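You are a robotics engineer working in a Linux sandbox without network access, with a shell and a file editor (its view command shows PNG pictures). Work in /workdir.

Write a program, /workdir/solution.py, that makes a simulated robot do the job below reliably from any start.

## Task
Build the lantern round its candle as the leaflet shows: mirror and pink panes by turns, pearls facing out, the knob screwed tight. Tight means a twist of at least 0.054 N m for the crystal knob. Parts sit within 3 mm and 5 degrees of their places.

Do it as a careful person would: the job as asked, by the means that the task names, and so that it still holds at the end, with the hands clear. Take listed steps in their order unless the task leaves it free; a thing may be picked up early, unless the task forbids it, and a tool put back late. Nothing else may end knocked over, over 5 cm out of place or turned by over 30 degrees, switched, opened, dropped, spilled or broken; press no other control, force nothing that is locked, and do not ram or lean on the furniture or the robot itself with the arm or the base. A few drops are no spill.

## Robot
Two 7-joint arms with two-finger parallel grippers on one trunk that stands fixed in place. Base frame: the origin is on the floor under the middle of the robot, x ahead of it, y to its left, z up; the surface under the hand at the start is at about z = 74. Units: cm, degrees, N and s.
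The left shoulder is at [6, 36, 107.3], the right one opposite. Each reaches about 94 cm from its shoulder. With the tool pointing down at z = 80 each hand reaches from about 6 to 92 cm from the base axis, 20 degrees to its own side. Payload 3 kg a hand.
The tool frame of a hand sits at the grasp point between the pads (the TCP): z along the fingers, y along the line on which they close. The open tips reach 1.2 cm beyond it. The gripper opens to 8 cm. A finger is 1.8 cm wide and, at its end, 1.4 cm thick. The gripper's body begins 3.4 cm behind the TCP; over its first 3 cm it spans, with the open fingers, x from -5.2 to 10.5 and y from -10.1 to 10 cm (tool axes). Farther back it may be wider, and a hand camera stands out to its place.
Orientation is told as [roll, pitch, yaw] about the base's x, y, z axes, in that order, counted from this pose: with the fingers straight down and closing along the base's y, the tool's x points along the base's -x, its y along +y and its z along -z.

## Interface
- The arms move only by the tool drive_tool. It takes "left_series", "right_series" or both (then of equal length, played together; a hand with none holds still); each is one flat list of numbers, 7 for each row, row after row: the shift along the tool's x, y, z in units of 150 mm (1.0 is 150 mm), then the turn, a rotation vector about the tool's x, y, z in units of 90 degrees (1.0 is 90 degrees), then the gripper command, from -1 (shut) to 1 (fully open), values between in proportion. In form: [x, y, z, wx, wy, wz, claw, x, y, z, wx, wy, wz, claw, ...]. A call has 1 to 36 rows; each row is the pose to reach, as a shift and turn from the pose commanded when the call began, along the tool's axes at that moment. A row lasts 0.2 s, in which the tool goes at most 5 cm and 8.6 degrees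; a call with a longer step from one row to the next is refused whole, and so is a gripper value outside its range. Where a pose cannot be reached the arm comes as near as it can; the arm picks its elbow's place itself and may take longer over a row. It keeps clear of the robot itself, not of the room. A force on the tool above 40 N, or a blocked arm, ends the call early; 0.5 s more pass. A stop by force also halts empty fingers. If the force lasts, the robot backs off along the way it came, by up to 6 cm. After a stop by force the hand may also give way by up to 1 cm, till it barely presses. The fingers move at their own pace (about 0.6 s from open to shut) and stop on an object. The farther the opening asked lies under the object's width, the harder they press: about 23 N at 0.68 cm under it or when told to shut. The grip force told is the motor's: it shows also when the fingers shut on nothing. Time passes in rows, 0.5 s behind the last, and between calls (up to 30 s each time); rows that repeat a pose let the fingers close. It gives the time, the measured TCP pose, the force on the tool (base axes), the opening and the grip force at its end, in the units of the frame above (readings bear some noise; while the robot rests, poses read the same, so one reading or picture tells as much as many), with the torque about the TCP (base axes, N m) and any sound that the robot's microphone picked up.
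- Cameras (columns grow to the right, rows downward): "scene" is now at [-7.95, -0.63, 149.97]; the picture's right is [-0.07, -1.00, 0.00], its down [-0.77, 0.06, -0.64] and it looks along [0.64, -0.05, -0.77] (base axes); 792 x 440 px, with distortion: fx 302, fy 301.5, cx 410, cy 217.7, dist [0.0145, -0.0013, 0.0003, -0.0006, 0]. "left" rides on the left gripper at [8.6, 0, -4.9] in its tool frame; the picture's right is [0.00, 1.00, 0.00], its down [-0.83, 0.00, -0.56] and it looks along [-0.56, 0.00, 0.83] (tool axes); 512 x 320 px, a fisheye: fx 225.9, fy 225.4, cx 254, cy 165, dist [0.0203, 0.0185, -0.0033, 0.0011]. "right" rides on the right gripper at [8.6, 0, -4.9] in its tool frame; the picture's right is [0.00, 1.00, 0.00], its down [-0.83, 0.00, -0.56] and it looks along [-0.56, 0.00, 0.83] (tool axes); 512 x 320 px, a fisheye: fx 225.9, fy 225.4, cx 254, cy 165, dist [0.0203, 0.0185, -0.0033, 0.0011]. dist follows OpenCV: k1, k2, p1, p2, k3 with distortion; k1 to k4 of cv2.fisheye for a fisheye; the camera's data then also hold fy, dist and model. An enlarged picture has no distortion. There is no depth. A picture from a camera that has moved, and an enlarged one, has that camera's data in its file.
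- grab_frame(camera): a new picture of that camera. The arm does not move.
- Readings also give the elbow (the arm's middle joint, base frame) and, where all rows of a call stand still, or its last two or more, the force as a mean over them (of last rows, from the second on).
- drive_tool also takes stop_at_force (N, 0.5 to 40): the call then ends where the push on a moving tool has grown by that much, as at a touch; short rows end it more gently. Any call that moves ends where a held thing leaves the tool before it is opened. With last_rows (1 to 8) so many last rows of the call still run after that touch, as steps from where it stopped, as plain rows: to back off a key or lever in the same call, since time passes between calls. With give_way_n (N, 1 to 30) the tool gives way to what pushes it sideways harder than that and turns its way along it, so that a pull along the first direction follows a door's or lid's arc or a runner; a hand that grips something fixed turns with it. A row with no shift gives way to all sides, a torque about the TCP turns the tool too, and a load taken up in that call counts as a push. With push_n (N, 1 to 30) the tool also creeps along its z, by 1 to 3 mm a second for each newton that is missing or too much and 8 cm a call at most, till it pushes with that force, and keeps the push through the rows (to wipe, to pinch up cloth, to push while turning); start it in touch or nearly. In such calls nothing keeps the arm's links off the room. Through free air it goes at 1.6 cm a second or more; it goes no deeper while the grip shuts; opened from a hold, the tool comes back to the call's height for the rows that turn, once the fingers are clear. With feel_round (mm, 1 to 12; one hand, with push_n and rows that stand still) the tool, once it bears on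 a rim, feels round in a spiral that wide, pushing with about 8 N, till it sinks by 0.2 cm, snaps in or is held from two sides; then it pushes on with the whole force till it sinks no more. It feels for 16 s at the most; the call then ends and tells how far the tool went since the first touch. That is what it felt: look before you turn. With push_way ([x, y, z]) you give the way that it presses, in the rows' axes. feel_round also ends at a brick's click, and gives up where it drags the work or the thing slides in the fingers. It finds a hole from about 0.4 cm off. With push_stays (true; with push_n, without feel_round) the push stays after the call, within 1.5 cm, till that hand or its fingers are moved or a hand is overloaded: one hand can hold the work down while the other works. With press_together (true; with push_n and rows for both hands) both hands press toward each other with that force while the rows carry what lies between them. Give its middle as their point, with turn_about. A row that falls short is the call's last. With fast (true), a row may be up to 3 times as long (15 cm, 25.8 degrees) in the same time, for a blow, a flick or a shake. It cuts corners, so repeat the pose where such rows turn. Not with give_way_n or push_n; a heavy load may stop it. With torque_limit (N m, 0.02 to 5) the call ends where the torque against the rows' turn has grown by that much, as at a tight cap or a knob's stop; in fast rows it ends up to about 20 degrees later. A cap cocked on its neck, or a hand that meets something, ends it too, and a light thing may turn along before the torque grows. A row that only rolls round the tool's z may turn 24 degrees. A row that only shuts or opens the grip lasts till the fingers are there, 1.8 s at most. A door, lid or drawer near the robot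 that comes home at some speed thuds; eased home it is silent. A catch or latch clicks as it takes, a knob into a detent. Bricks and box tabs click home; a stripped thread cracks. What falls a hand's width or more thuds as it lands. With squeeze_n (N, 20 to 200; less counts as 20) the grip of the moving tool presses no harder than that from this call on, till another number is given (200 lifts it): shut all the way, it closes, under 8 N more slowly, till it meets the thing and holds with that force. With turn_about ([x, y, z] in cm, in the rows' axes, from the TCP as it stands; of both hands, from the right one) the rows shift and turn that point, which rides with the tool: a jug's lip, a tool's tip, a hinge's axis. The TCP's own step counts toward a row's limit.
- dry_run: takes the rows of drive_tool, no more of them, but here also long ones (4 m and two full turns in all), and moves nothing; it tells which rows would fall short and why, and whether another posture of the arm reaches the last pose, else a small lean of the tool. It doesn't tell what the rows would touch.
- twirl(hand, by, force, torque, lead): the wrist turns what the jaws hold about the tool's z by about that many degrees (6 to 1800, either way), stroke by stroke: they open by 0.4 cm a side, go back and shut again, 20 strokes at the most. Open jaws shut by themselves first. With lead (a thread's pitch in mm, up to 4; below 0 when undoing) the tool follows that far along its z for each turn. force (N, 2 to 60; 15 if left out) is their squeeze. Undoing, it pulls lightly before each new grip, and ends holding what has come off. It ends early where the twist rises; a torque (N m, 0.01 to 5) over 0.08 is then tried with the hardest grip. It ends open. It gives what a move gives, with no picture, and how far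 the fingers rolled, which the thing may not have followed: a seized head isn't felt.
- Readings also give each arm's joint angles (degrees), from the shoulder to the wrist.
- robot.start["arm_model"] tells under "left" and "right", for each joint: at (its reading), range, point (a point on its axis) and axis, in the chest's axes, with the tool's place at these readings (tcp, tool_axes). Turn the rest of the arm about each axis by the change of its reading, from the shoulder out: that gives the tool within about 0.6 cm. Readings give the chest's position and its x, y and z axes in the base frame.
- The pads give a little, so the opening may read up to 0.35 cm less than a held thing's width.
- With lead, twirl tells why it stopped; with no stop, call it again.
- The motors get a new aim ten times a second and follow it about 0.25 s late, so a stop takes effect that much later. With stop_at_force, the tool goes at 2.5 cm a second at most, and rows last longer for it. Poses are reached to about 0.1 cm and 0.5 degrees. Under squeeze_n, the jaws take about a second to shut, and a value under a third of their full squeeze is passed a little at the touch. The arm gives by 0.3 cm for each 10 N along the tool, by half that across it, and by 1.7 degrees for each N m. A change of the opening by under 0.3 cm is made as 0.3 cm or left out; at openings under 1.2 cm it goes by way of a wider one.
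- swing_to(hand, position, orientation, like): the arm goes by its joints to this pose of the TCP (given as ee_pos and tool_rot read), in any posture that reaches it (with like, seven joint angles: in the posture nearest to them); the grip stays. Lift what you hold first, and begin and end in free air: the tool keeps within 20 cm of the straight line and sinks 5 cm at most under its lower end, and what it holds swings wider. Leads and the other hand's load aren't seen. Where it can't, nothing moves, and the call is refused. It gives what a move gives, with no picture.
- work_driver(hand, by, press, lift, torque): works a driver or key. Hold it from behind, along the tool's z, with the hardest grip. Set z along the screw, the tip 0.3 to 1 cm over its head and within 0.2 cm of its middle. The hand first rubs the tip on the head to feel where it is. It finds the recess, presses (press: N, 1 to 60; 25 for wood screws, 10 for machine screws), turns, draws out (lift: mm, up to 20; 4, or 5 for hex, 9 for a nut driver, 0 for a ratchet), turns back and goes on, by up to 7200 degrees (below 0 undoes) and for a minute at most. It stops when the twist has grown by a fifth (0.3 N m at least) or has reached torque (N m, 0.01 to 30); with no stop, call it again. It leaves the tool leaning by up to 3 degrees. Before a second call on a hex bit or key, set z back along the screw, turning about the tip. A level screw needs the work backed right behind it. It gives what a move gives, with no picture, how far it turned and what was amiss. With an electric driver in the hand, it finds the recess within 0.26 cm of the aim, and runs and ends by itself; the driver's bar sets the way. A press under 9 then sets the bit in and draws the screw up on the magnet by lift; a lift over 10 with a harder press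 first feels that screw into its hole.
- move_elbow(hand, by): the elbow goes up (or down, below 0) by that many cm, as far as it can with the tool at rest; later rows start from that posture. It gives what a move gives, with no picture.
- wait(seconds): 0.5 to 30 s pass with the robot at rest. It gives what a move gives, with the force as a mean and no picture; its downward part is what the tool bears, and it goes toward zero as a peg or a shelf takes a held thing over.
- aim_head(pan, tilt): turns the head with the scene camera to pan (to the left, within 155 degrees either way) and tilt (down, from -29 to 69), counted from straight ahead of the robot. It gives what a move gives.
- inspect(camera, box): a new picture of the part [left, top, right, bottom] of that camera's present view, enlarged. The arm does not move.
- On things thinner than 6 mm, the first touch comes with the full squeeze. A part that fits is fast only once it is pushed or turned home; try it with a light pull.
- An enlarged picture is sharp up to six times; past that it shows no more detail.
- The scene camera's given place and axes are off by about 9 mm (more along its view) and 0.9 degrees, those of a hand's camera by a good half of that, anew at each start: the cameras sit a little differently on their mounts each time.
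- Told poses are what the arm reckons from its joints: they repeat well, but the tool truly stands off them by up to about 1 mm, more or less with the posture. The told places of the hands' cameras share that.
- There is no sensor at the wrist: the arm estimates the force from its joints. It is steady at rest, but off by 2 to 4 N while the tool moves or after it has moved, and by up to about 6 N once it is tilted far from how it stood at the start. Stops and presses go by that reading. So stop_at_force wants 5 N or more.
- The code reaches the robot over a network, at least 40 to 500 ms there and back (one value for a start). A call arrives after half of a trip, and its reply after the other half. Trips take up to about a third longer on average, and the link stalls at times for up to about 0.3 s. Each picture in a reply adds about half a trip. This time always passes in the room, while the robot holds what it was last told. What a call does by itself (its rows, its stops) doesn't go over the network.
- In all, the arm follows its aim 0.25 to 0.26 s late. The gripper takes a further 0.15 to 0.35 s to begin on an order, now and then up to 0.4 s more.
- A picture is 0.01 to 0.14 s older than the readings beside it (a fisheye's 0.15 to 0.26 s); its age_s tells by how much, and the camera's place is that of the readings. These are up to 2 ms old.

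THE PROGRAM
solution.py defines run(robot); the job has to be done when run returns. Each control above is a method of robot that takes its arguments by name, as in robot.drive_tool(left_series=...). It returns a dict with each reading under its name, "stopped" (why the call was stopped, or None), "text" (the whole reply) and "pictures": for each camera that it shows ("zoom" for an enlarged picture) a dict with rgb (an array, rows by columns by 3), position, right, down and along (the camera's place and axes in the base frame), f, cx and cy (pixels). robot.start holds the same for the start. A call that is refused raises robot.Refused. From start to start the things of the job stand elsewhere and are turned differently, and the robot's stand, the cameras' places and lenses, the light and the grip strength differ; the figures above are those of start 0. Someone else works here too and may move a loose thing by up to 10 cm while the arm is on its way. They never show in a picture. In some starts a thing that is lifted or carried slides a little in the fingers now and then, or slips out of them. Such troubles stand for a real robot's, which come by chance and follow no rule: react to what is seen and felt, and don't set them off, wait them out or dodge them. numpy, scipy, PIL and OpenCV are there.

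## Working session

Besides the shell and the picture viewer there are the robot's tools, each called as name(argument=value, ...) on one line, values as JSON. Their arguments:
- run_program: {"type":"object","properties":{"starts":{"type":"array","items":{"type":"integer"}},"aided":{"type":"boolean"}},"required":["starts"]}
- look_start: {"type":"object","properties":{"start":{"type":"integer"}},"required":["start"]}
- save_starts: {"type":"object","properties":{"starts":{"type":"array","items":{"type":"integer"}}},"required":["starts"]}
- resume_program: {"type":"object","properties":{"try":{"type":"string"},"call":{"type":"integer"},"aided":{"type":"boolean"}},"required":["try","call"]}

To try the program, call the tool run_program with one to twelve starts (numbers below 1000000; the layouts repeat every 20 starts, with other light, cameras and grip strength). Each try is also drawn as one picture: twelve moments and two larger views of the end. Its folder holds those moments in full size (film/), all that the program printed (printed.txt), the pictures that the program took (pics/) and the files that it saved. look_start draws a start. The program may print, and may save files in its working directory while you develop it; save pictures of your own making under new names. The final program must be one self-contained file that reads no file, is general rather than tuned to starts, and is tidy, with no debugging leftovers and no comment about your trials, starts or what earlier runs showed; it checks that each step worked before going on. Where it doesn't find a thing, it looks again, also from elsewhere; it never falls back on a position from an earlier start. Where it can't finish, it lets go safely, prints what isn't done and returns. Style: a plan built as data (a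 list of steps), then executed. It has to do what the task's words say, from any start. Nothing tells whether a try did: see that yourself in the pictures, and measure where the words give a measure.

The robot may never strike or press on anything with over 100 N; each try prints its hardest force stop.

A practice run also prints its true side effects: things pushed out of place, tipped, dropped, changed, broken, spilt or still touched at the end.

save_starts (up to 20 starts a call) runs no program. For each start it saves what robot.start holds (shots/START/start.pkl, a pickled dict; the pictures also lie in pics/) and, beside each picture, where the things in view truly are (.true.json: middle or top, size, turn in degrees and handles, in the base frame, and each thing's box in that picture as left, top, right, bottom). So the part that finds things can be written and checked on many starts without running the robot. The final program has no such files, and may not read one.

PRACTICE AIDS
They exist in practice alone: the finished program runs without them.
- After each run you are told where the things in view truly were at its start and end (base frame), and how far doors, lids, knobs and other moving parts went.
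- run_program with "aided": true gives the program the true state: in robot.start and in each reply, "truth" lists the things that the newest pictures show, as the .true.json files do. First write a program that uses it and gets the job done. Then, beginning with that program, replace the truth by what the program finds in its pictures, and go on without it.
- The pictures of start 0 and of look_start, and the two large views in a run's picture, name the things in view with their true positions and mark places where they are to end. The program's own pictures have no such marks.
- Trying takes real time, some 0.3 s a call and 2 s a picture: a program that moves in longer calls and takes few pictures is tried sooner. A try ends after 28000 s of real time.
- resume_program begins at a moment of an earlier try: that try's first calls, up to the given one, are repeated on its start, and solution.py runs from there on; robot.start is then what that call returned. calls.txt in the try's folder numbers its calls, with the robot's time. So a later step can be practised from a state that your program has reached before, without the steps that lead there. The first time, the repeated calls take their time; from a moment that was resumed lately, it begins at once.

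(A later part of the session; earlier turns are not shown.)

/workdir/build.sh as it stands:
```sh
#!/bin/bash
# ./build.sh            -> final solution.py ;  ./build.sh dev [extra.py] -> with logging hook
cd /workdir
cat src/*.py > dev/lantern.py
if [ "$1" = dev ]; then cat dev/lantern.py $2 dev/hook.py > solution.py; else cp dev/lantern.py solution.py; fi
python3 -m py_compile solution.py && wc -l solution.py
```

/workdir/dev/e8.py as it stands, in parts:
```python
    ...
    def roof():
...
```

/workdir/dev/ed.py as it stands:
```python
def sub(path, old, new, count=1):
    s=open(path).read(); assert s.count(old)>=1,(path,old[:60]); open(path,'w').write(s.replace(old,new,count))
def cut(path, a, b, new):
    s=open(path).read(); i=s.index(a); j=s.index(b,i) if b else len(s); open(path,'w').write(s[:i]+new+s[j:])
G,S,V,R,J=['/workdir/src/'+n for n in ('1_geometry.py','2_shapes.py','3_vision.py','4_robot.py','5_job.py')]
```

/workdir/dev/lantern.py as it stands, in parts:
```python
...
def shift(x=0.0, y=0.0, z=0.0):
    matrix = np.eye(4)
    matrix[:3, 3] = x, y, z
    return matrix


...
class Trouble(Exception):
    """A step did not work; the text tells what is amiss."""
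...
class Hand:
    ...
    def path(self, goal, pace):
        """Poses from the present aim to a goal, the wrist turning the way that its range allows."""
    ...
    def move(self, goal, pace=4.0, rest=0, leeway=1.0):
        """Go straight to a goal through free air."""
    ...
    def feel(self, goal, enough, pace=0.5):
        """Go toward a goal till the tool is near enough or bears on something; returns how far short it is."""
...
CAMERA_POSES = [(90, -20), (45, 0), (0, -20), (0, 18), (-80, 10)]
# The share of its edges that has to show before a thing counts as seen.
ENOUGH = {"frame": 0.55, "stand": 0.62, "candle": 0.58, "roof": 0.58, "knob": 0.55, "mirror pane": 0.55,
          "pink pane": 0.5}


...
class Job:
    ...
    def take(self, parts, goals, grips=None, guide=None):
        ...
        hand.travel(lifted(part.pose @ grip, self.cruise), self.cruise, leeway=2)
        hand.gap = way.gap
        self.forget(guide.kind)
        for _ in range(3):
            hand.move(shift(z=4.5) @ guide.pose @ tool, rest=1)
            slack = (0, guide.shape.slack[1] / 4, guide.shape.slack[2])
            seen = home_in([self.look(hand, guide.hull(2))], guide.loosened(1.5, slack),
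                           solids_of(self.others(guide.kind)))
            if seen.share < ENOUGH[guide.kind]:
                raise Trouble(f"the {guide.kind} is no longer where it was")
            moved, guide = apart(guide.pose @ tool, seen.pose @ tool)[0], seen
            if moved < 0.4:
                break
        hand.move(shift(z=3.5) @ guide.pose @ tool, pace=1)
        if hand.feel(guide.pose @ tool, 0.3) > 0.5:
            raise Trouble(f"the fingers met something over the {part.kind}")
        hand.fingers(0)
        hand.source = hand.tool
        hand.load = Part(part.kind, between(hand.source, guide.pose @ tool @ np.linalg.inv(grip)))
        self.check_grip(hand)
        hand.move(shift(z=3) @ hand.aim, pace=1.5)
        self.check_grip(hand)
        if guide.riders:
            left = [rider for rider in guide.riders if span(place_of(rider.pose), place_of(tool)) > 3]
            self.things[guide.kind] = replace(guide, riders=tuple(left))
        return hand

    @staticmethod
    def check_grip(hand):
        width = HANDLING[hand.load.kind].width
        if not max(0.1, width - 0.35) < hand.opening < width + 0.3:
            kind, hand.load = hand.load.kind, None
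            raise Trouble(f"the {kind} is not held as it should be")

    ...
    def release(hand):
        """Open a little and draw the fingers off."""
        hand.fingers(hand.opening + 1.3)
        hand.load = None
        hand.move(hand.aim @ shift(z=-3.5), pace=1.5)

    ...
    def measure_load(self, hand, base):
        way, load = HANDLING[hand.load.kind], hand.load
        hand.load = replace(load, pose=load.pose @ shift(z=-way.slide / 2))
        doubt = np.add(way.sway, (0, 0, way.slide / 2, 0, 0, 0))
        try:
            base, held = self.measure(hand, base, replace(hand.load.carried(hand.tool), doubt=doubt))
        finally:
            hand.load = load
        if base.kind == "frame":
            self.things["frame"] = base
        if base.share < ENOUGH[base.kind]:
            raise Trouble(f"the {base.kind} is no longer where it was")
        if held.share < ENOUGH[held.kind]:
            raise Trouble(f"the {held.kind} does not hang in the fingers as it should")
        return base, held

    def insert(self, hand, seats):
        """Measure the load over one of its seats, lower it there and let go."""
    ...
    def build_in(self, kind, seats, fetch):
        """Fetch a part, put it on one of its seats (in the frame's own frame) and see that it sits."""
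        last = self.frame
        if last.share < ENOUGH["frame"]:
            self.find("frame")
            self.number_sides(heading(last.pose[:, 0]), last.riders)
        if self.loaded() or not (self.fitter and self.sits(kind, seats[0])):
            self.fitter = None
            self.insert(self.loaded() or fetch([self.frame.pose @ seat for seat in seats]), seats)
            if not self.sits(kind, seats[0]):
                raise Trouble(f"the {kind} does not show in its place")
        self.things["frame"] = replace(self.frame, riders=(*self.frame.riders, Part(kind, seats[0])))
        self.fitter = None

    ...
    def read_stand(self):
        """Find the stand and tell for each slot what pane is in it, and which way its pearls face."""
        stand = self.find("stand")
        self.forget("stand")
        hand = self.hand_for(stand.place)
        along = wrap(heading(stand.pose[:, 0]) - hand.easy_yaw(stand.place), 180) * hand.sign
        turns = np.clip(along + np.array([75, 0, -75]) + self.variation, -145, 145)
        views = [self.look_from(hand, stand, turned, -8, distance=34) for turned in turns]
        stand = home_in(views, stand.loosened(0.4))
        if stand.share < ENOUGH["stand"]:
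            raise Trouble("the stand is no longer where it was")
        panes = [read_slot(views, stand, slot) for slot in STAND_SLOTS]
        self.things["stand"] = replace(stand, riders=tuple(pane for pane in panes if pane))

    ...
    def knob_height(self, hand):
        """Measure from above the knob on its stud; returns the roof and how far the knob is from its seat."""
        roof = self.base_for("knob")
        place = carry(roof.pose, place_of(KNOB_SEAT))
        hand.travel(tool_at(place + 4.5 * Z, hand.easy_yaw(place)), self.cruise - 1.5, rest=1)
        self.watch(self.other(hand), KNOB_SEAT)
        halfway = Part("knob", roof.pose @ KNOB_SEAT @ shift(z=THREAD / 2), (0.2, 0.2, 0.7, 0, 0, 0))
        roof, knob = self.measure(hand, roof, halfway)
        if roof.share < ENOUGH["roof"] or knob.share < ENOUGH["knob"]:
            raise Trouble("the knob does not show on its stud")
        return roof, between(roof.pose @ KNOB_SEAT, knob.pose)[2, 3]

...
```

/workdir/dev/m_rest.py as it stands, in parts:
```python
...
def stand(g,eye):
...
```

```bash
cd /workdir && python3 - <<'E'
import sys; sys.path.insert(0,'dev')
from ed import *
sub(J,'''        self.check_grip(hand)
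        hand.move(shift(z=3) @ hand.aim, pace=1.5)
        self.check_grip(hand)
        if guide.riders:
''','''        self.check_grip(hand)
        firm = hand.opening
        hand.move(shift(z=3) @ hand.aim, pace=1.5)
        self.check_grip(hand)
        if guide.riders and hand.opening < firm - 0.015:    # the pads sink in further where little is between them
            hand.feel(hand.source, 0.3)
            self.release(hand)
            raise Trouble(f"the {part.kind} slid in the fingers and is back in its slot")
        if guide.riders:
''')
sub(J,'''            if seen.share < ENOUGH[guide.kind]:
                raise Trouble(f"the {guide.kind} is no longer where it was")''','''            if seen.share < STILL_THERE:
                raise Trouble(f"the {guide.kind} is no longer where it was")''')
sub(J,'''        if stand.share < ENOUGH["stand"]:''','''        if stand.share < STILL_THERE:''')
sub(J,'''        if base.share < ENOUGH[base.kind]:''','''        if base.share < STILL_THERE:''')
sub(J,'''        if last.share < ENOUGH["frame"]:''','''        if last.share < STILL_THERE:''')
sub(J,'''        if roof.share < ENOUGH["roof"] or knob''','''        if roof.share < STILL_THERE or knob''')
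sub(J,'''# The share of its edges that has to show before a thing counts as seen.
ENOUGH = {"frame": 0.55, "stand": 0.62, "candle": 0.58, "roof": 0.58, "knob": 0.55, "mirror pane": 0.55,
          "pink pane": 0.5}
''','''# The share of its edges that has to show before a thing counts as found, and as still where it was.
ENOUGH = {"frame": 0.55, "stand": 0.62, "candle": 0.62, "roof": 0.58, "knob": 0.62, "mirror pane": 0.55,
          "pink pane": 0.5}
STILL_THERE = 0.52
''')
E
./build.sh dev dev/trace.py; python3 dev/mock.py 3 2:slide 4:slip | tail -12; grep -v "^   \[" /tmp/mock3/out.txt
```

```text
1480 solution.py
Done: look the table over
Done: measure how the right camera sits
Done: measure how the left camera sits
Done: stand the candle in the ring
  slide a mirror pane into side 1: no mirror pane is left in the stand
  slide a mirror pane into side 1: no mirror pane is left in the stand
  slide a mirror pane into side 1: no mirror pane is left in the stand
  slide a mirror pane into side 1: no mirror pane is left in the stand
  slide a mirror pane into side 1: no mirror pane is left in the stand
Not done: slide a mirror pane into side 1; slide a mirror pane into side 5; slide a mirror pane into side 3; slide a pink pane into side 0; slide a pink pane into side 2; slide a pink pane into side 4; put the roof on; set the knob on the stud; screw the knob tight; take the hands away
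candle [ -0.    -0.     1.2   -0.     0.01 112.99]
roof [16.73 14.75  3.8   0.   -0.   86.  ]
knob [ 32.27   3.68   2.3   74.95  52.48 -89.32]
mirror pane [-21.55 -18.54   5.9    0.    -0.    37.  ]
pink pane [-15.16 -13.73   5.9    0.    -0.    37.  ]
mirror pane [-25.16 -13.75   5.9    0.    -0.    37.  ]
pink pane [-18.77  -8.94   5.9    0.    -0.    37.  ]
mirror pane [-28.77  -8.96   5.9    0.    -0.    37.  ]
pink pane [-22.38  -4.15   5.9    0.    -0.    37.  ]
```

run_program(starts=[71,72,73,74,75,76,77,78,79,80,81,82], aided=true)

```text
start 71: the program ran to its end; ended at 777 s after 432 calls; force stops 0; side effects: none; picture: runs/017_start71/film.png
truly, at the start (base frame, cm): lantern frame middle [57.1, -15.0, 79.0], turned -54.0 degrees; pillar candle middle [40.4, -30.7, 79.3], turned -54.0 degrees; mirror pane middle [56.3, 9.1, 79.9], turned -90.0 degrees; pink pane middle [56.4, 1.1, 79.9], turned -90.0 degrees; mirror pane middle [50.3, 9.0, 79.9], turned -90.0 degrees; pink pane middle [50.4, 1.0, 79.9], turned -90.0 degrees; mirror pane middle [44.3, 9.0, 79.9], turned -90.0 degrees; pink pane middle [44.4, 1.0, 79.9], turned -90.0 degrees; lantern roof middle [57.6, -45.7, 78.6], turned 25.0 degrees; crystal knob middle [42.0, -42.0, 76.8], turned -90.0 degrees; roof stand middle [49.5, -37.0, 74.9], turned -90.0 degrees; lantern leaflet middle [82.1, 13.4, 87.3], turned -85.0 degrees; pane stand middle [50.6, 5.0, 75.3], turned -90.0 degrees
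truly, at the end (base frame, cm): lantern frame middle [57.0, -15.0, 79.0], turned -54.0 degrees; pillar candle middle [57.0, -15.0, 79.5], turned -48.0 degrees; mirror pane middle [61.0, -12.0, 80.5], turned 126.0 degrees; pink pane middle [61.6, -17.0, 80.5], turned 67.0 degrees; mirror pane middle [57.6, -19.9, 80.5], turned 6.0 degrees; pink pane middle [56.6, -10.0, 80.5], turned -174.0 degrees; mirror pane middle [52.5, -12.9, 80.5], turned -114.0 degrees; pink pane middle [53.0, -18.0, 80.5], turned -54.0 degrees; lantern roof middle [57.0, -15.0, 87.0], turned 65.0 degrees; crystal knob middle [57.0, -15.0, 91.9], turned -55.0 degrees; roof stand middle [49.5, -37.0, 74.9], turned -90.0 degrees

start 72: the program ran to its end; ended at 833 s after 469 calls; force stops 0; side effects: none; picture: runs/017_start72/film.png
truly, at the start (base frame, cm): lantern frame middle [54.3, -16.0, 79.0], turned 57.0 degrees; pillar candle middle [41.7, -32.7, 79.3], turned -106.0 degrees; mirror pane middle [54.1, 13.5, 79.9], turned -90.0 degrees; pink pane middle [54.0, 5.5, 79.9], turned -90.0 degrees; mirror pane middle [48.1, 13.5, 79.9], turned -90.0 degrees; pink pane middle [48.0, 5.5, 79.9], turned -90.0 degrees; mirror pane middle [42.1, 13.5, 79.9], turned -90.0 degrees; pink pane middle [42.0, 5.5, 79.9], turned -90.0 degrees; lantern roof middle [57.1, -45.6, 78.8], turned -179.0 degrees; crystal knob middle [46.8, -41.6, 76.2], turned 27.0 degrees; lantern leaflet middle [78.9, 18.3, 87.3], turned -79.0 degrees; pane stand middle [48.3, 9.5, 75.3], turned -90.0 degrees; roof stand middle [50.6, -37.1, 74.9], turned -87.0 degrees
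truly, at the end (base frame, cm): lantern frame middle [54.3, -16.0, 79.0], turned 57.0 degrees; mirror pane middle [58.7, -13.8, 80.5], turned 117.0 degrees; pink pane middle [58.5, -18.7, 80.5], turned 57.0 degrees; mirror pane middle [54.0, -21.0, 80.5], turned -3.0 degrees; pink pane middle [54.6, -11.1, 80.5], turned 177.0 degrees; mirror pane middle [50.1, -13.3, 80.5], turned -123.0 degrees; pink pane middle [49.8, -18.3, 80.5], turned -63.0 degrees; lantern roof middle [54.3, -16.0, 87.0], turned 176.0 degrees; crystal knob middle [54.3, -16.0, 91.9], turned -10.0 degrees; roof stand middle [50.6, -37.1, 74.9], turned -87.0 degrees

start 73: the program ran to its end; ended at 744 s after 425 calls; force stops 0; side effects: none; picture: runs/017_start73/film.png
truly, at the start (base frame, cm): lantern frame middle [69.7, 4.4, 79.0], turned 68.0 degrees; pillar candle middle [59.5, -17.2, 79.3], turned -7.0 degrees; mirror pane middle [66.8, 30.1, 79.9], turned -84.0 degrees; pink pane middle [67.7, 22.1, 79.9], turned -84.0 degrees; mirror pane middle [60.8, 29.4, 79.9], turned -84.0 degrees; pink pane middle [61.7, 21.5, 79.9], turned -84.0 degrees; mirror pane middle [54.8, 28.8, 79.9], turned -84.0 degrees; pink pane middle [55.7, 20.8, 79.9], turned -84.0 degrees; lantern roof middle [67.1, -27.0, 78.8], turned 68.0 degrees; crystal knob middle [56.5, -23.9, 76.8], turned -117.0 degrees; roof stand middle [65.5, -22.9, 74.9], turned -117.0 degrees; pane stand middle [61.4, 25.5, 75.3], turned -84.0 degrees
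truly, at the end (base frame, cm): lantern frame middle [69.6, 4.4, 79.0], turned 67.0 degrees; pillar candle middle [69.6, 4.4, 79.5], turned 0.0 degrees; mirror pane middle [73.6, 7.4, 80.5], turned 127.0 degrees; pink pane middle [74.3, 2.5, 80.5], turned 67.0 degrees; mirror pane middle [70.3, -0.6, 80.5], turned 7.0 degrees; pink pane middle [69.1, 9.3, 80.5], turned -173.0 degrees; mirror pane middle [65.0, 6.3, 80.5], turned -113.0 degrees; pink pane middle [65.7, 1.3, 80.5], turned -53.0 degrees; lantern roof middle [69.6, 4.4, 87.0], turned 66.0 degrees; crystal knob middle [69.6, 4.4, 91.9], turned -103.0 degrees

start 74: the program ran to its end; ended at 795 s after 442 calls; force stops 0; side effects: none; picture: runs/017_start74/film.png
truly, at the start (base frame, cm): lantern frame middle [67.8, -8.9, 79.0], turned 12.0 degrees; pillar candle middle [56.7, -29.8, 79.3], turned -81.0 degrees; mirror pane middle [69.7, 23.0, 79.9], turned -92.0 degrees; pink pane middle [69.3, 15.1, 79.9], turned -92.0 degrees; mirror pane middle [63.7, 23.3, 79.9], turned -92.0 degrees; pink pane middle [63.3, 15.3, 79.9], turned -92.0 degrees; mirror pane middle [57.7, 23.5, 79.9], turned -92.0 degrees; pink pane middle [57.3, 15.5, 79.9], turned -92.0 degrees; lantern roof middle [70.3, -35.3, 78.8], turned 174.0 degrees; crystal knob middle [58.1, -38.7, 76.8], turned -81.0 degrees; roof stand middle [64.7, -32.6, 74.9], turned -81.0 degrees; pane stand middle [63.7, 19.3, 75.3], turned -92.0 degrees
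truly, at the end (base frame, cm): lantern frame middle [67.8, -8.9, 79.0], turned 12.0 degrees; pillar candle middle [67.8, -8.9, 79.5], turned -54.0 degrees; mirror pane middle [71.5, -5.6, 80.5], turned 132.0 degrees; pink pane middle [72.6, -10.4, 80.5], turned 72.0 degrees; mirror pane middle [68.8, -13.8, 80.5], turned 12.0 degrees; pink pane middle [66.7, -4.0, 80.5], turned -168.0 degrees; mirror pane middle [63.0, -7.3, 80.5], turned -108.0 degrees; pink pane middle [64.1, -12.2, 80.5], turned -48.0 degrees; lantern roof middle [67.8, -8.9, 87.0], turned -169.0 degrees; crystal knob middle [67.8, -8.9, 91.9], turned -50.0 degrees; roof stand middle [64.7, -32.6, 74.9], turned -81.0 degrees

start 75: the program ran to its end; ended at 958 s after 508 calls; force stops 0; side effects: none; picture: runs/017_start75/film.png
truly, at the start (base frame, cm): lantern frame middle [50.4, -3.0, 79.0], turned -57.0 degrees; pillar candle middle [43.9, -21.5, 79.3], turned -84.0 degrees; mirror pane middle [56.6, 24.1, 79.9], turned -115.0 degrees; pink pane middle [53.3, 16.8, 79.9], turned -115.0 degrees; mirror pane middle [51.1, 26.6, 79.9], turned -115.0 degrees; pink pane middle [47.8, 19.3, 79.9], turned -115.0 degrees; mirror pane middle [45.7, 29.1, 79.9], turned -115.0 degrees; pink pane middle [42.3, 21.8, 79.9], turned -115.0 degrees; lantern roof middle [55.7, -30.0, 78.8], turned -99.0 degrees; crystal knob middle [44.3, -32.4, 76.2], turned 73.0 degrees; roof stand middle [50.8, -29.2, 74.9], turned -99.0 degrees; pane stand middle [49.6, 22.9, 75.3], turned -115.0 degrees; lantern leaflet middle [80.0, 30.1, 87.3], turned -85.0 degrees
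truly, at the end (base frame, cm): lantern frame middle [50.4, -2.9, 79.0], turned -65.0 degrees; pillar candle middle [50.4, -2.9, 79.5], turned -103.0 degrees; mirror pane middle [54.9, -0.8, 80.5], turned 115.0 degrees; pink pane middle [54.5, -5.8, 80.5], turned 55.0 degrees; mirror pane middle [50.0, -7.9, 80.5], turned -4.0 degrees; pink pane middle [50.8, 2.1, 80.5], turned 175.0 degrees; mirror pane middle [46.3, 0.0, 80.5], turned -125.0 degrees; pink pane middle [45.9, -5.1, 80.5], turned -65.0 degrees; lantern roof middle [50.4, -2.9, 87.0], turned -126.0 degrees; crystal knob middle [50.4, -2.9, 91.9], turned 10.0 degrees; roof stand middle [50.8, -29.2, 74.9], turned -99.0 degrees; pane stand middle [49.6, 22.9, 75.3], turned -115.0 degrees

start 76: the program ran to its end; ended at 806 s after 425 calls; force stops 0; side effects: none; picture: runs/017_start76/film.png
truly, at the start (base frame, cm): lantern frame middle [72.4, -2.7, 79.0], turned -17.0 degrees; pillar candle middle [55.8, -25.2, 79.3], turned -86.0 degrees; mirror pane middle [68.5, 24.1, 79.9], turned -95.0 degrees; pink pane middle [67.7, 16.1, 79.9], turned -95.0 degrees; mirror pane middle [62.5, 24.6, 79.9], turned -95.0 degrees; pink pane middle [61.8, 16.7, 79.9], turned -95.0 degrees; mirror pane middle [56.6, 25.2, 79.9], turned -95.0 degrees; pink pane middle [55.8, 17.2, 79.9], turned -95.0 degrees; lantern roof middle [68.4, -31.3, 78.8], turned 31.0 degrees; crystal knob middle [56.4, -34.2, 76.8], turned -86.0 degrees; roof stand middle [63.6, -28.7, 74.9], turned -86.0 degrees; pane stand middle [62.3, 20.6, 75.3], turned -95.0 degrees; lantern leaflet middle [98.0, 22.1, 87.3], turned -106.0 degrees
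truly, at the end (base frame, cm): lantern frame middle [72.4, -2.7, 79.0], turned -17.0 degrees; pillar candle middle [72.4, -2.7, 79.5], turned -104.0 degrees; mirror pane middle [70.9, -7.5, 80.5], turned -17.0 degrees; pink pane middle [73.9, 2.0, 80.5], turned 163.0 degrees; mirror pane middle [69.0, 1.0, 80.5], turned -137.0 degrees; pink pane middle [75.8, -6.4, 80.5], turned 43.0 degrees; mirror pane middle [77.3, -1.6, 80.5], turned 103.0 degrees; pink pane middle [67.6, -3.8, 80.5], turned -77.0 degrees; lantern roof middle [72.4, -2.7, 87.0], turned 41.0 degrees; crystal knob middle [72.4, -2.7, 91.9], turned -53.0 degrees

start 77: the program ran to its end; ended at 873 s after 462 calls; force stops 0; side effects: none; picture: runs/017_start77/film.png
truly, at the start (base frame, cm): lantern frame middle [55.2, -3.4, 79.0], turned -174.0 degrees; pillar candle middle [47.2, -24.9, 79.3], turned -82.0 degrees; mirror pane middle [60.4, 22.3, 79.9], turned -104.0 degrees; pink pane middle [58.5, 14.5, 79.9], turned -104.0 degrees; mirror pane middle [54.6, 23.7, 79.9], turned -104.0 degrees; pink pane middle [52.6, 16.0, 79.9], turned -104.0 degrees; mirror pane middle [48.7, 25.2, 79.9], turned -104.0 degrees; pink pane middle [46.8, 17.4, 79.9], turned -104.0 degrees; lantern roof middle [62.6, -19.0, 78.6], turned 105.0 degrees; crystal knob middle [50.8, -32.4, 76.2], turned -177.0 degrees; roof stand middle [55.2, -27.9, 74.9], turned -82.0 degrees; pane stand middle [53.8, 19.8, 75.3], turned -104.0 degrees; lantern leaflet middle [85.3, 31.2, 87.3], turned -105.0 degrees
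truly, at the end (base frame, cm): lantern frame middle [55.3, -3.3, 79.0], turned -177.0 degrees; pillar candle middle [55.3, -3.3, 79.5], turned -79.0 degrees; mirror pane middle [59.4, -0.5, 80.5], turned 124.0 degrees; pink pane middle [59.7, -5.5, 80.5], turned 63.0 degrees; mirror pane middle [55.6, -8.2, 80.5], turned 3.0 degrees; pink pane middle [55.0, 1.7, 80.5], turned -176.0 degrees; mirror pane middle [50.8, -1.0, 80.5], turned -117.0 degrees; pink pane middle [51.0, -6.0, 80.5], turned -57.0 degrees; lantern roof middle [55.3, -3.3, 87.0], turned 62.0 degrees; crystal knob middle [55.3, -3.3, 91.9], turned -14.0 degrees; roof stand middle [55.2, -27.9, 74.9], turned -82.0 degrees

start 78: the program ran to its end; ended at 814 s after 468 calls; force stops 0; side effects: none; picture: runs/017_start78/film.png
truly, at the start (base frame, cm): lantern frame middle [61.7, -2.4, 79.0], turned 68.0 degrees; pillar candle middle [50.5, -22.1, 79.3], turned -80.0 degrees; mirror pane middle [63.3, 26.0, 79.9], turned -96.0 degrees; pink pane middle [62.5, 18.1, 79.9], turned -96.0 degrees; mirror pane middle [57.3, 26.6, 79.9], turned -96.0 degrees; pink pane middle [56.5, 18.7, 79.9], turned -96.0 degrees; mirror pane middle [51.3, 27.2, 79.9], turned -96.0 degrees; pink pane middle [50.5, 19.2, 79.9], turned -96.0 degrees; lantern roof middle [66.7, -27.9, 78.8], turned -108.0 degrees; crystal knob middle [53.7, -31.3, 76.2], turned -142.0 degrees; pane stand middle [57.1, 22.6, 75.3], turned -96.0 degrees; roof stand middle [58.6, -24.8, 74.9], turned -80.0 degrees; lantern leaflet middle [88.7, 26.3, 87.3], turned -93.0 degrees
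truly, at the end (base frame, cm): lantern frame middle [61.6, -2.4, 79.0], turned 68.0 degrees; pillar candle middle [61.6, -2.4, 79.5], turned -73.0 degrees; mirror pane middle [65.6, 0.6, 80.5], turned 128.0 degrees; pink pane middle [66.3, -4.3, 80.5], turned 68.0 degrees; mirror pane middle [62.4, -7.3, 80.5], turned 8.0 degrees; pink pane middle [61.0, 2.6, 80.5], turned -172.0 degrees; mirror pane middle [57.0, -0.6, 80.5], turned -112.0 degrees; pink pane middle [57.7, -5.4, 80.5], turned -52.0 degrees; lantern roof middle [61.6, -2.4, 87.0], turned -113.0 degrees; crystal knob middle [61.6, -2.4, 91.9], turned 164.0 degrees

start 79: the program ran to its end; ended at 893 s after 522 calls; force stops 0; side effects: none; picture: runs/017_start79/film.png
truly, at the start (base frame, cm): lantern frame middle [65.2, 7.9, 79.0], turned -48.0 degrees; pillar candle middle [53.4, -20.5, 79.3], turned 172.0 degrees; mirror pane middle [65.3, 33.7, 79.9], turned -78.0 degrees; pink pane middle [66.9, 25.9, 79.9], turned -78.0 degrees; mirror pane middle [59.4, 32.5, 79.9], turned -78.0 degrees; pink pane middle [61.0, 24.7, 79.9], turned -78.0 degrees; mirror pane middle [53.5, 31.3, 79.9], turned -78.0 degrees; pink pane middle [55.1, 23.5, 79.9], turned -78.0 degrees; lantern roof middle [68.3, -17.0, 78.7], turned 90.0 degrees; crystal knob middle [52.7, -27.8, 76.2], turned -88.0 degrees; roof stand middle [60.2, -24.0, 74.9], turned -75.0 degrees; pane stand middle [60.4, 28.6, 75.3], turned -78.0 degrees
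truly, at the end (base frame, cm): lantern frame middle [65.2, 7.9, 79.0], turned -48.0 degrees; pillar candle middle [65.2, 7.9, 79.5], turned -177.0 degrees; mirror pane middle [68.9, 11.3, 80.5], turned 132.0 degrees; pink pane middle [69.9, 6.4, 80.5], turned 72.0 degrees; mirror pane middle [66.2, 3.0, 80.5], turned 12.0 degrees; pink pane middle [64.2, 12.8, 80.5], turned -168.0 degrees; mirror pane middle [60.4, 9.5, 80.5], turned -108.0 degrees; pink pane middle [61.4, 4.6, 80.5], turned -48.0 degrees; lantern roof middle [65.1, 8.0, 87.0], turned 73.0 degrees; crystal knob middle [65.1, 8.0, 91.9], turned 19.0 degrees; pane stand middle [60.3, 28.6, 75.3], turned -79.0 degrees

start 80: the program ran to its end; ended at 822 s after 474 calls; force stops 0; side effects: none; picture: runs/017_start80/film.png
truly, at the start (base frame, cm): lantern frame middle [57.9, -9.0, 79.0], turned -22.0 degrees; pillar candle middle [43.4, -28.9, 79.3], turned -86.0 degrees; mirror pane middle [53.5, 18.3, 79.9], turned -112.0 degrees; pink pane middle [50.5, 10.9, 79.9], turned -112.0 degrees; mirror pane middle [48.0, 20.6, 79.9], turned -112.0 degrees; pink pane middle [44.9, 13.2, 79.9], turned -112.0 degrees; mirror pane middle [42.4, 22.9, 79.9], turned -112.0 degrees; pink pane middle [39.4, 15.5, 79.9], turned -112.0 degrees; lantern roof middle [57.1, -26.7, 78.8], turned -14.0 degrees; crystal knob middle [43.5, -40.8, 76.2], turned 44.0 degrees; roof stand middle [51.2, -32.3, 74.9], turned -86.0 degrees; pane stand middle [46.6, 16.8, 75.3], turned -112.0 degrees; lantern leaflet middle [85.4, 15.9, 87.3], turned -77.0 degrees
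truly, at the end (base frame, cm): lantern frame middle [57.9, -9.0, 79.0], turned -22.0 degrees; mirror pane middle [62.8, -8.4, 80.5], turned 98.0 degrees; pink pane middle [60.9, -12.9, 80.5], turned 38.0 degrees; mirror pane middle [56.0, -13.7, 80.5], turned -22.0 degrees; pink pane middle [59.8, -4.4, 80.5], turned 158.0 degrees; mirror pane middle [54.9, -5.0, 80.5], turned -142.0 degrees; pink pane middle [52.9, -9.6, 80.5], turned -82.0 degrees; lantern roof middle [57.9, -9.0, 87.0], turned -24.0 degrees; crystal knob middle [57.9, -9.0, 91.9], turned 150.0 degrees; roof stand middle [51.2, -32.3, 74.9], turned -86.0 degrees

start 81: the program ran to its end; ended at 849 s after 590 calls; force stops 1, the hardest at 56 N; side effects: none; picture: runs/017_start81/film.png
truly, at the start (base frame, cm): lantern frame middle [61.2, -2.4, 79.0], turned 3.0 degrees; pillar candle middle [50.3, -23.0, 79.3], turned -91.0 degrees; mirror pane middle [60.1, 21.5, 79.9], turned -95.0 degrees; pink pane middle [59.4, 13.5, 79.9], turned -95.0 degrees; mirror pane middle [54.1, 22.0, 79.9], turned -95.0 degrees; pink pane middle [53.4, 14.0, 79.9], turned -95.0 degrees; mirror pane middle [48.1, 22.5, 79.9], turned -95.0 degrees; pink pane middle [47.4, 14.5, 79.9], turned -95.0 degrees; lantern roof middle [61.2, -20.5, 78.8], turned -96.0 degrees; crystal knob middle [48.8, -32.4, 76.2], turned -64.0 degrees; roof stand middle [57.8, -27.1, 74.9], turned -91.0 degrees; pane stand middle [53.9, 18.0, 75.3], turned -95.0 degrees
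truly, at the end (base frame, cm): lantern frame middle [61.4, -2.1, 79.0], turned 6.0 degrees; pillar candle middle [61.4, -2.1, 79.5], turned -81.0 degrees; mirror pane middle [65.4, 0.8, 80.5], turned 125.0 degrees; pink pane middle [66.0, -4.2, 80.5], turned 66.0 degrees; mirror pane middle [61.9, -7.1, 80.5], turned 6.0 degrees; pink pane middle [60.9, 2.8, 80.5], turned -174.0 degrees; mirror pane middle [56.9, -0.1, 80.5], turned -115.0 degrees; pink pane middle [57.3, -5.0, 80.5], turned -54.0 degrees; lantern roof middle [61.4, -2.1, 87.0], turned -114.0 degrees; crystal knob middle [56.9, -12.3, 75.2], turned 15.0 degrees; roof stand middle [57.8, -27.1, 74.9], turned -91.0 degrees

start 82: the program ran to its end; ended at 953 s after 540 calls; force stops 0; side effects: none; picture: runs/017_start82/film.png
truly, at the start (base frame, cm): lantern frame middle [48.9, -9.6, 79.0], turned 160.0 degrees; pillar candle middle [43.1, -39.5, 79.3], turned -74.0 degrees; mirror pane middle [51.8, 15.6, 79.9], turned -92.0 degrees; pink pane middle [51.5, 7.6, 79.9], turned -92.0 degrees; mirror pane middle [45.8, 15.8, 79.9], turned -92.0 degrees; pink pane middle [45.5, 7.8, 79.9], turned -92.0 degrees; mirror pane middle [39.8, 16.1, 79.9], turned -92.0 degrees; pink pane middle [39.6, 8.1, 79.9], turned -92.0 degrees; lantern roof middle [56.9, -36.0, 78.8], turned 2.0 degrees; crystal knob middle [46.8, -44.5, 76.2], turned -163.0 degrees; pane stand middle [45.9, 11.8, 75.3], turned -92.0 degrees; roof stand middle [51.4, -41.3, 74.9], turned -74.0 degrees; lantern leaflet middle [84.7, 12.5, 87.3], turned -100.0 degrees
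truly, at the end (base frame, cm): lantern frame middle [48.9, -9.6, 79.0], turned 160.0 degrees; pillar candle middle [48.9, -9.7, 79.5], turned -19.0 degrees; mirror pane middle [53.8, -8.7, 80.5], turned 100.0 degrees; pink pane middle [52.1, -13.5, 80.5], turned 40.0 degrees; mirror pane middle [47.2, -14.4, 80.5], turned -20.0 degrees; pink pane middle [50.6, -4.9, 80.5], turned 160.0 degrees; mirror pane middle [45.6, -5.8, 80.5], turned -140.0 degrees; pink pane middle [43.9, -10.5, 80.5], turned -80.0 degrees; lantern roof middle [48.9, -9.6, 87.0], turned 39.0 degrees; crystal knob middle [48.9, -9.6, 91.9], turned -165.0 degrees; roof stand middle [51.4, -41.3, 74.9], turned -74.0 degrees
```

```bash
cd /workdir; python3 dev/summary.py 017 | cut -c1-175; python3 dev/slips.py 017; awk '/Done: put the roof/{f=1} f' runs/017_start81/out.txt | cut -c1-200 | head -50
```

```text
017/74 slide a mirror pane into side 1: no mirror pane is left in the stand
017/75 set the knob on the stud: the knob is no longer where it was
017/79 stand the candle in the ring: the candle is no longer where it was
017/79 set the knob on the stud: the knob does not keep still over its place
017/81 stand the candle in the ring: the right hand did not get to [ 50. -23.  98.]: stopped in row 4 (right hand): the held thing left the tool; the command
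017/81 the candle is not held as it should be
017/81 slide a mirror pane into side 1: the mirror pane slid in the fingers and is back in its slot
017/81 slide a mirror pane into side 3: the mirror pane does not show in its place
017/81 slide a pink pane into side 4: the pink pane stuck 9.0 cm over its place
017/81 set the knob on the stud: the right hand did not get to [ 51. -23.  83.]: stopped in row 1 (right hand): the held thing left the tool; the commanded p
017/81 the knob is not held as it should be
017/81 set the knob on the stud: the fingers met something over the knob
017/81 set the knob on the stud: the left hand did not get to [66. -1. 81.]: stopped in row 4 (left hand): the force on the tool passed its limit at 56 N (th
017/81 set the knob on the stud: the fingers met something over the knob
017/81 set the knob on the stud: the fingers met something over the knob
017/81 Not done: set the knob on the stud; screw the knob tight; take the hands away
017/82 set the knob on the stud: the knob is no longer where it was
home_in candle             n 14 share 0.08 (017/79:70) base 0.08 xy 0.13/5.23 (017/79:70) z 0.18/0.28 (017/74:70) tilt 0.0/0.0
home_in frame              n120 share 0.65 (017/74:47) base 0.65 xy 0.57/1.29 (017/82:23) z 0.40/1.68 (017/74:55) tilt 0.4/1.3
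home_in knob               n 34 share 0.20 (017/82:348) base 0.20 xy 0.15/6.76 (017/82:348) z 0.19/0.36 (017/79:415) tilt 0.0/0.0
home_in roof               n 24 share 0.72 (017/75:309) base 0.72 xy 0.13/0.24 (017/75:309) z 0.14/0.27 (017/74:333) tilt 0.1/0.5
home_in stand              n 87 share 0.77 (017/81:168) base 0.77 xy 0.09/0.17 (017/76:213) z 0.03/0.16 (017/74:117) tilt 0.0/0.0
identify candle            n 14 share 0.99 (017/71:65) base 0.99 xy 0.15/0.19 (017/80:67) z 0.18/0.28 (017/74:66) tilt 0.0/0.0
identify frame             n 24 share 0.77 (017/74:38) base 0.77 xy 0.63/1.09 (017/71:36) z 0.45/1.64 (017/74:38) tilt 0.4/1.2
identify knob              n 39 share 0.18 (017/81:522) base 0.18 xy 0.14/14.38 (017/81:502) z 0.19/1.08 (017/81:516) tilt 0.0/0.0
identify roof              n 12 share 0.81 (017/80:307) base 0.81 xy 0.13/0.18 (017/78:304) z 0.15/0.27 (017/74:329) tilt 0.1/0.4
identify stand             n 14 share 0.80 (017/74:107) base 0.80 xy 0.08/0.14 (017/81:127) z 0.04/0.19 (017/74:107) tilt 0.0/0.0
pair candle hover          n 12 share 0.88 (017/82:82) base 0.73 xy 0.06/0.09 (017/75:84) z 0.07/0.15 (017/79:98) tilt 0.3/1.1
pair candle seat           n 12 share 0.84 (017/71:95) base 0.76 xy 0.05/0.11 (017/82:93) z 0.06/0.10 (017/71:95) tilt 0.6/1.3
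pair knob hover            n 64 share 0.77 (017/80:444) base 0.80 xy 0.02/0.13 (017/82:480) z 0.08/0.11 (017/75:501) tilt 0.0/4.6
pair knob seat             n 11 share 0.83 (017/76:378) base 0.84 xy 0.01/0.13 (017/76:378) z 0.10/0.11 (017/72:421) tilt 0.0/0.0
pair mirror pane hover     n 37 share 0.81 (017/81:185) base 0.80 xy 0.06/0.17 (017/79:148) z 0.02/0.10 (017/74:186) tilt 0.2/0.5
pair mirror pane seat      n 36 share 0.52 (017/81:258) base 0.77 xy 0.06/0.12 (017/81:258) z 0.01/0.07 (017/81:258) tilt 0.0/0.0
pair pink pane hover       n 37 share 0.64 (017/71:283) base 0.78 xy 0.05/0.31 (017/81:346) z 0.03/1.84 (017/79:238) tilt 0.3/1.0
pair pink pane seat        n 36 share 0.60 (017/72:292) base 0.82 xy 0.06/0.14 (017/82:234) z 0.01/0.06 (017/71:294) tilt 0.0/0.0
pair roof hover            n 12 share 0.79 (017/72:322) base 0.67 xy 0.06/0.11 (017/77:323) z 0.03/0.05 (017/78:321) tilt 0.3/0.6
017_start71
  [183] slide mirror pane 3.70->6.28 dt 1.0..2.3 up 3.0..14.5
017_start80
  [316] slide lantern roof 2.60->3.05 dt 1.0..2.4 up 3.0..16.6
  [317] slide lantern roof 3.05->3.83 dt 2.4..4.3 up 16.6..17.2
017_start81
  [75] LOST pillar candle dt 1.7..3.1 up 3.0..15.4
  [144] slide mirror pane 3.70->6.00 dt 0.0..1.0 up 0.0..3.0
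  [454] LOST crystal knob dt 0.9..1.7 up 3.0..5.9
017_start82
  [394] LOST crystal knob dt 1.0..1.9 up 3.0..5.9
picks 140
Done: put the roof on
   [413] scan 1.6s: knob 0.48@48,-32 0.44@49,-32 0.27@50,-16
   [419] identify 0.9s: knob 0.95/175 err -0.09 0.23 0.27 yaw -0.6 tilt 80.0/80
   [424] home_in 0.2s: knob 0.89/93 err -0.01 0.15 0.27 yaw -0.4 tilt 80.0/80
   [426] feel right x1 short 0.10 (enough 0.30) at [ 48.67 -31.84  77.36] t 588.6
   [432] feel right x1 short 0.46 (enough 0.50) at [ 50.41 -22.82  77.29] t 597.4
   [439] scan 2.2s: knob 0.46@50,-23 0.45@50,-23 0.45@51,-23
   [445] identify 1.2s: knob 0.98/161 err -0.08 0.19 0.15 yaw 0.5 tilt 80.0/80
   [449] home_in 0.3s: knob 0.95/60 err -0.19 0.15 0.15 yaw -4.4 tilt 80.0/80
   [451] feel right x1 short 0.08 (enough 0.30) at [ 50.16 -22.56  76.91] t 628.8
   [455] stopped: stopped in row 1 (right hand): the held thing left the tool; the commanded pose is now the measured one
  set the knob on the stud: the right hand did not get to [ 51. -23.  83.]: stopped in row 1 (right hand): the held thing left the tool; the commanded pose is now the measured one
  the knob is not held as it should be
   [460] scan 2.6s: knob 0.36@57,-12 0.33@57,-13 0.33@56,-13
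   [466] identify 1.2s: knob 0.98/175 err -0.02 0.14 0.16 yaw 93.3 tilt 80.0/80
   [470] home_in 0.3s: knob 0.96/83 err -0.00 0.14 0.16 yaw 92.6 tilt 80.0/80
   [474] feel right x3 short 1.60 (enough 0.30) at [ 57.13 -12.68  77.8 ] t 659.8
  set the knob on the stud: the fingers met something over the knob
   [478] scan 2.2s: knob 0.53@61,-3 0.50@57,-5 0.33@57,-13
   [485] identify 1.2s: knob 0.61/95 err -0.61 8.15 0.49 yaw 87.3 tilt 80.0/80
   [490] scan 2.9s: knob 0.23@25,-48 0.22@25,-48 0.18@31,-61
   [491] scan 2.5s: knob 0.54@54,-7 0.44@67,-5 0.43@74,0
   [492] scan 2.5s: knob 0.30@46,26 0.27@50,16 0.26@58,23
   [495] scan 2.1s: knob 0.43@66,-3 0.38@57,-13 0.37@56,-13
   [502] identify 0.9s: knob 0.80/20 err 8.89 11.30 -0.03 yaw 74.8 tilt 80.0/80
   [505] stopped: stopped in row 4 (left hand): the force on the tool passed its limit at 56 N (the readings are from after the stop); the commanded pose is now the measured one
   [505] drive_tool: stops so far: 1, the hardest at 56 N
  set the knob on the stud: the left hand did not get to [66. -1. 81.]: stopped in row 4 (left hand): the force on the tool passed its limit at 56 N (the readings are from after the stop); the command
   [506] drive_tool: stops so far: 1, the hardest at 56 N
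   [507] drive_tool: stops so far: 1, the hardest at 56 N
   [508] wait: stops so far: 1, the hardest at 56 N
   [509] scan 1.6s: knob 0.38@62,-11 0.38@62,-11 0.38@71,-11
   [510] drive_tool: stops so far: 1, the hardest at 56 N
   [511] wait: stops so far: 1, the hardest at 56 N
   [512] wait: stops so far: 1, the hardest at 56 N
   [514] drive_tool: stops so far: 1, the hardest at 56 N
   [515] wait: stops so far: 1, the hardest at 56 N
   [516] identify 0.9s: knob 0.19/112 err 7.49 0.74 1.08 yaw -116.5 tilt 80.0/80
   [517] drive_tool: stops so far: 1, the hardest at 56 N
   [518] wait: stops so far: 1, the hardest at 56 N
   [520] drive_tool: stops so far: 1, the hardest at 56 N
   [521] wait: stops so far: 1, the hardest at 56 N
   [522] identify 0.8s: knob 0.18/171 err 12.00 2.12 -0.16 yaw 75.3 tilt 80.0/80
   [523] drive_tool: stops so far: 1, the hardest at 56 N
   [524] drive_tool: stops so far: 1, the hardest at 56 N
   [525] aim_head: stops so far: 1, the hardest at 56 N
   [527] scan 1.6s: knob 0.22@25,-38 0.20@25,-39 0.18@46,-31
   [528] scan 1.5s: knob 0.50@66,-5 0.43@67,-5 0.42@72,-0
   [529] scan 1.5s: knob 0.29@46,26 0.27@50,16 0.26@58,23
   [530] drive_tool: stops so far: 1, the hardest at 56 N
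```

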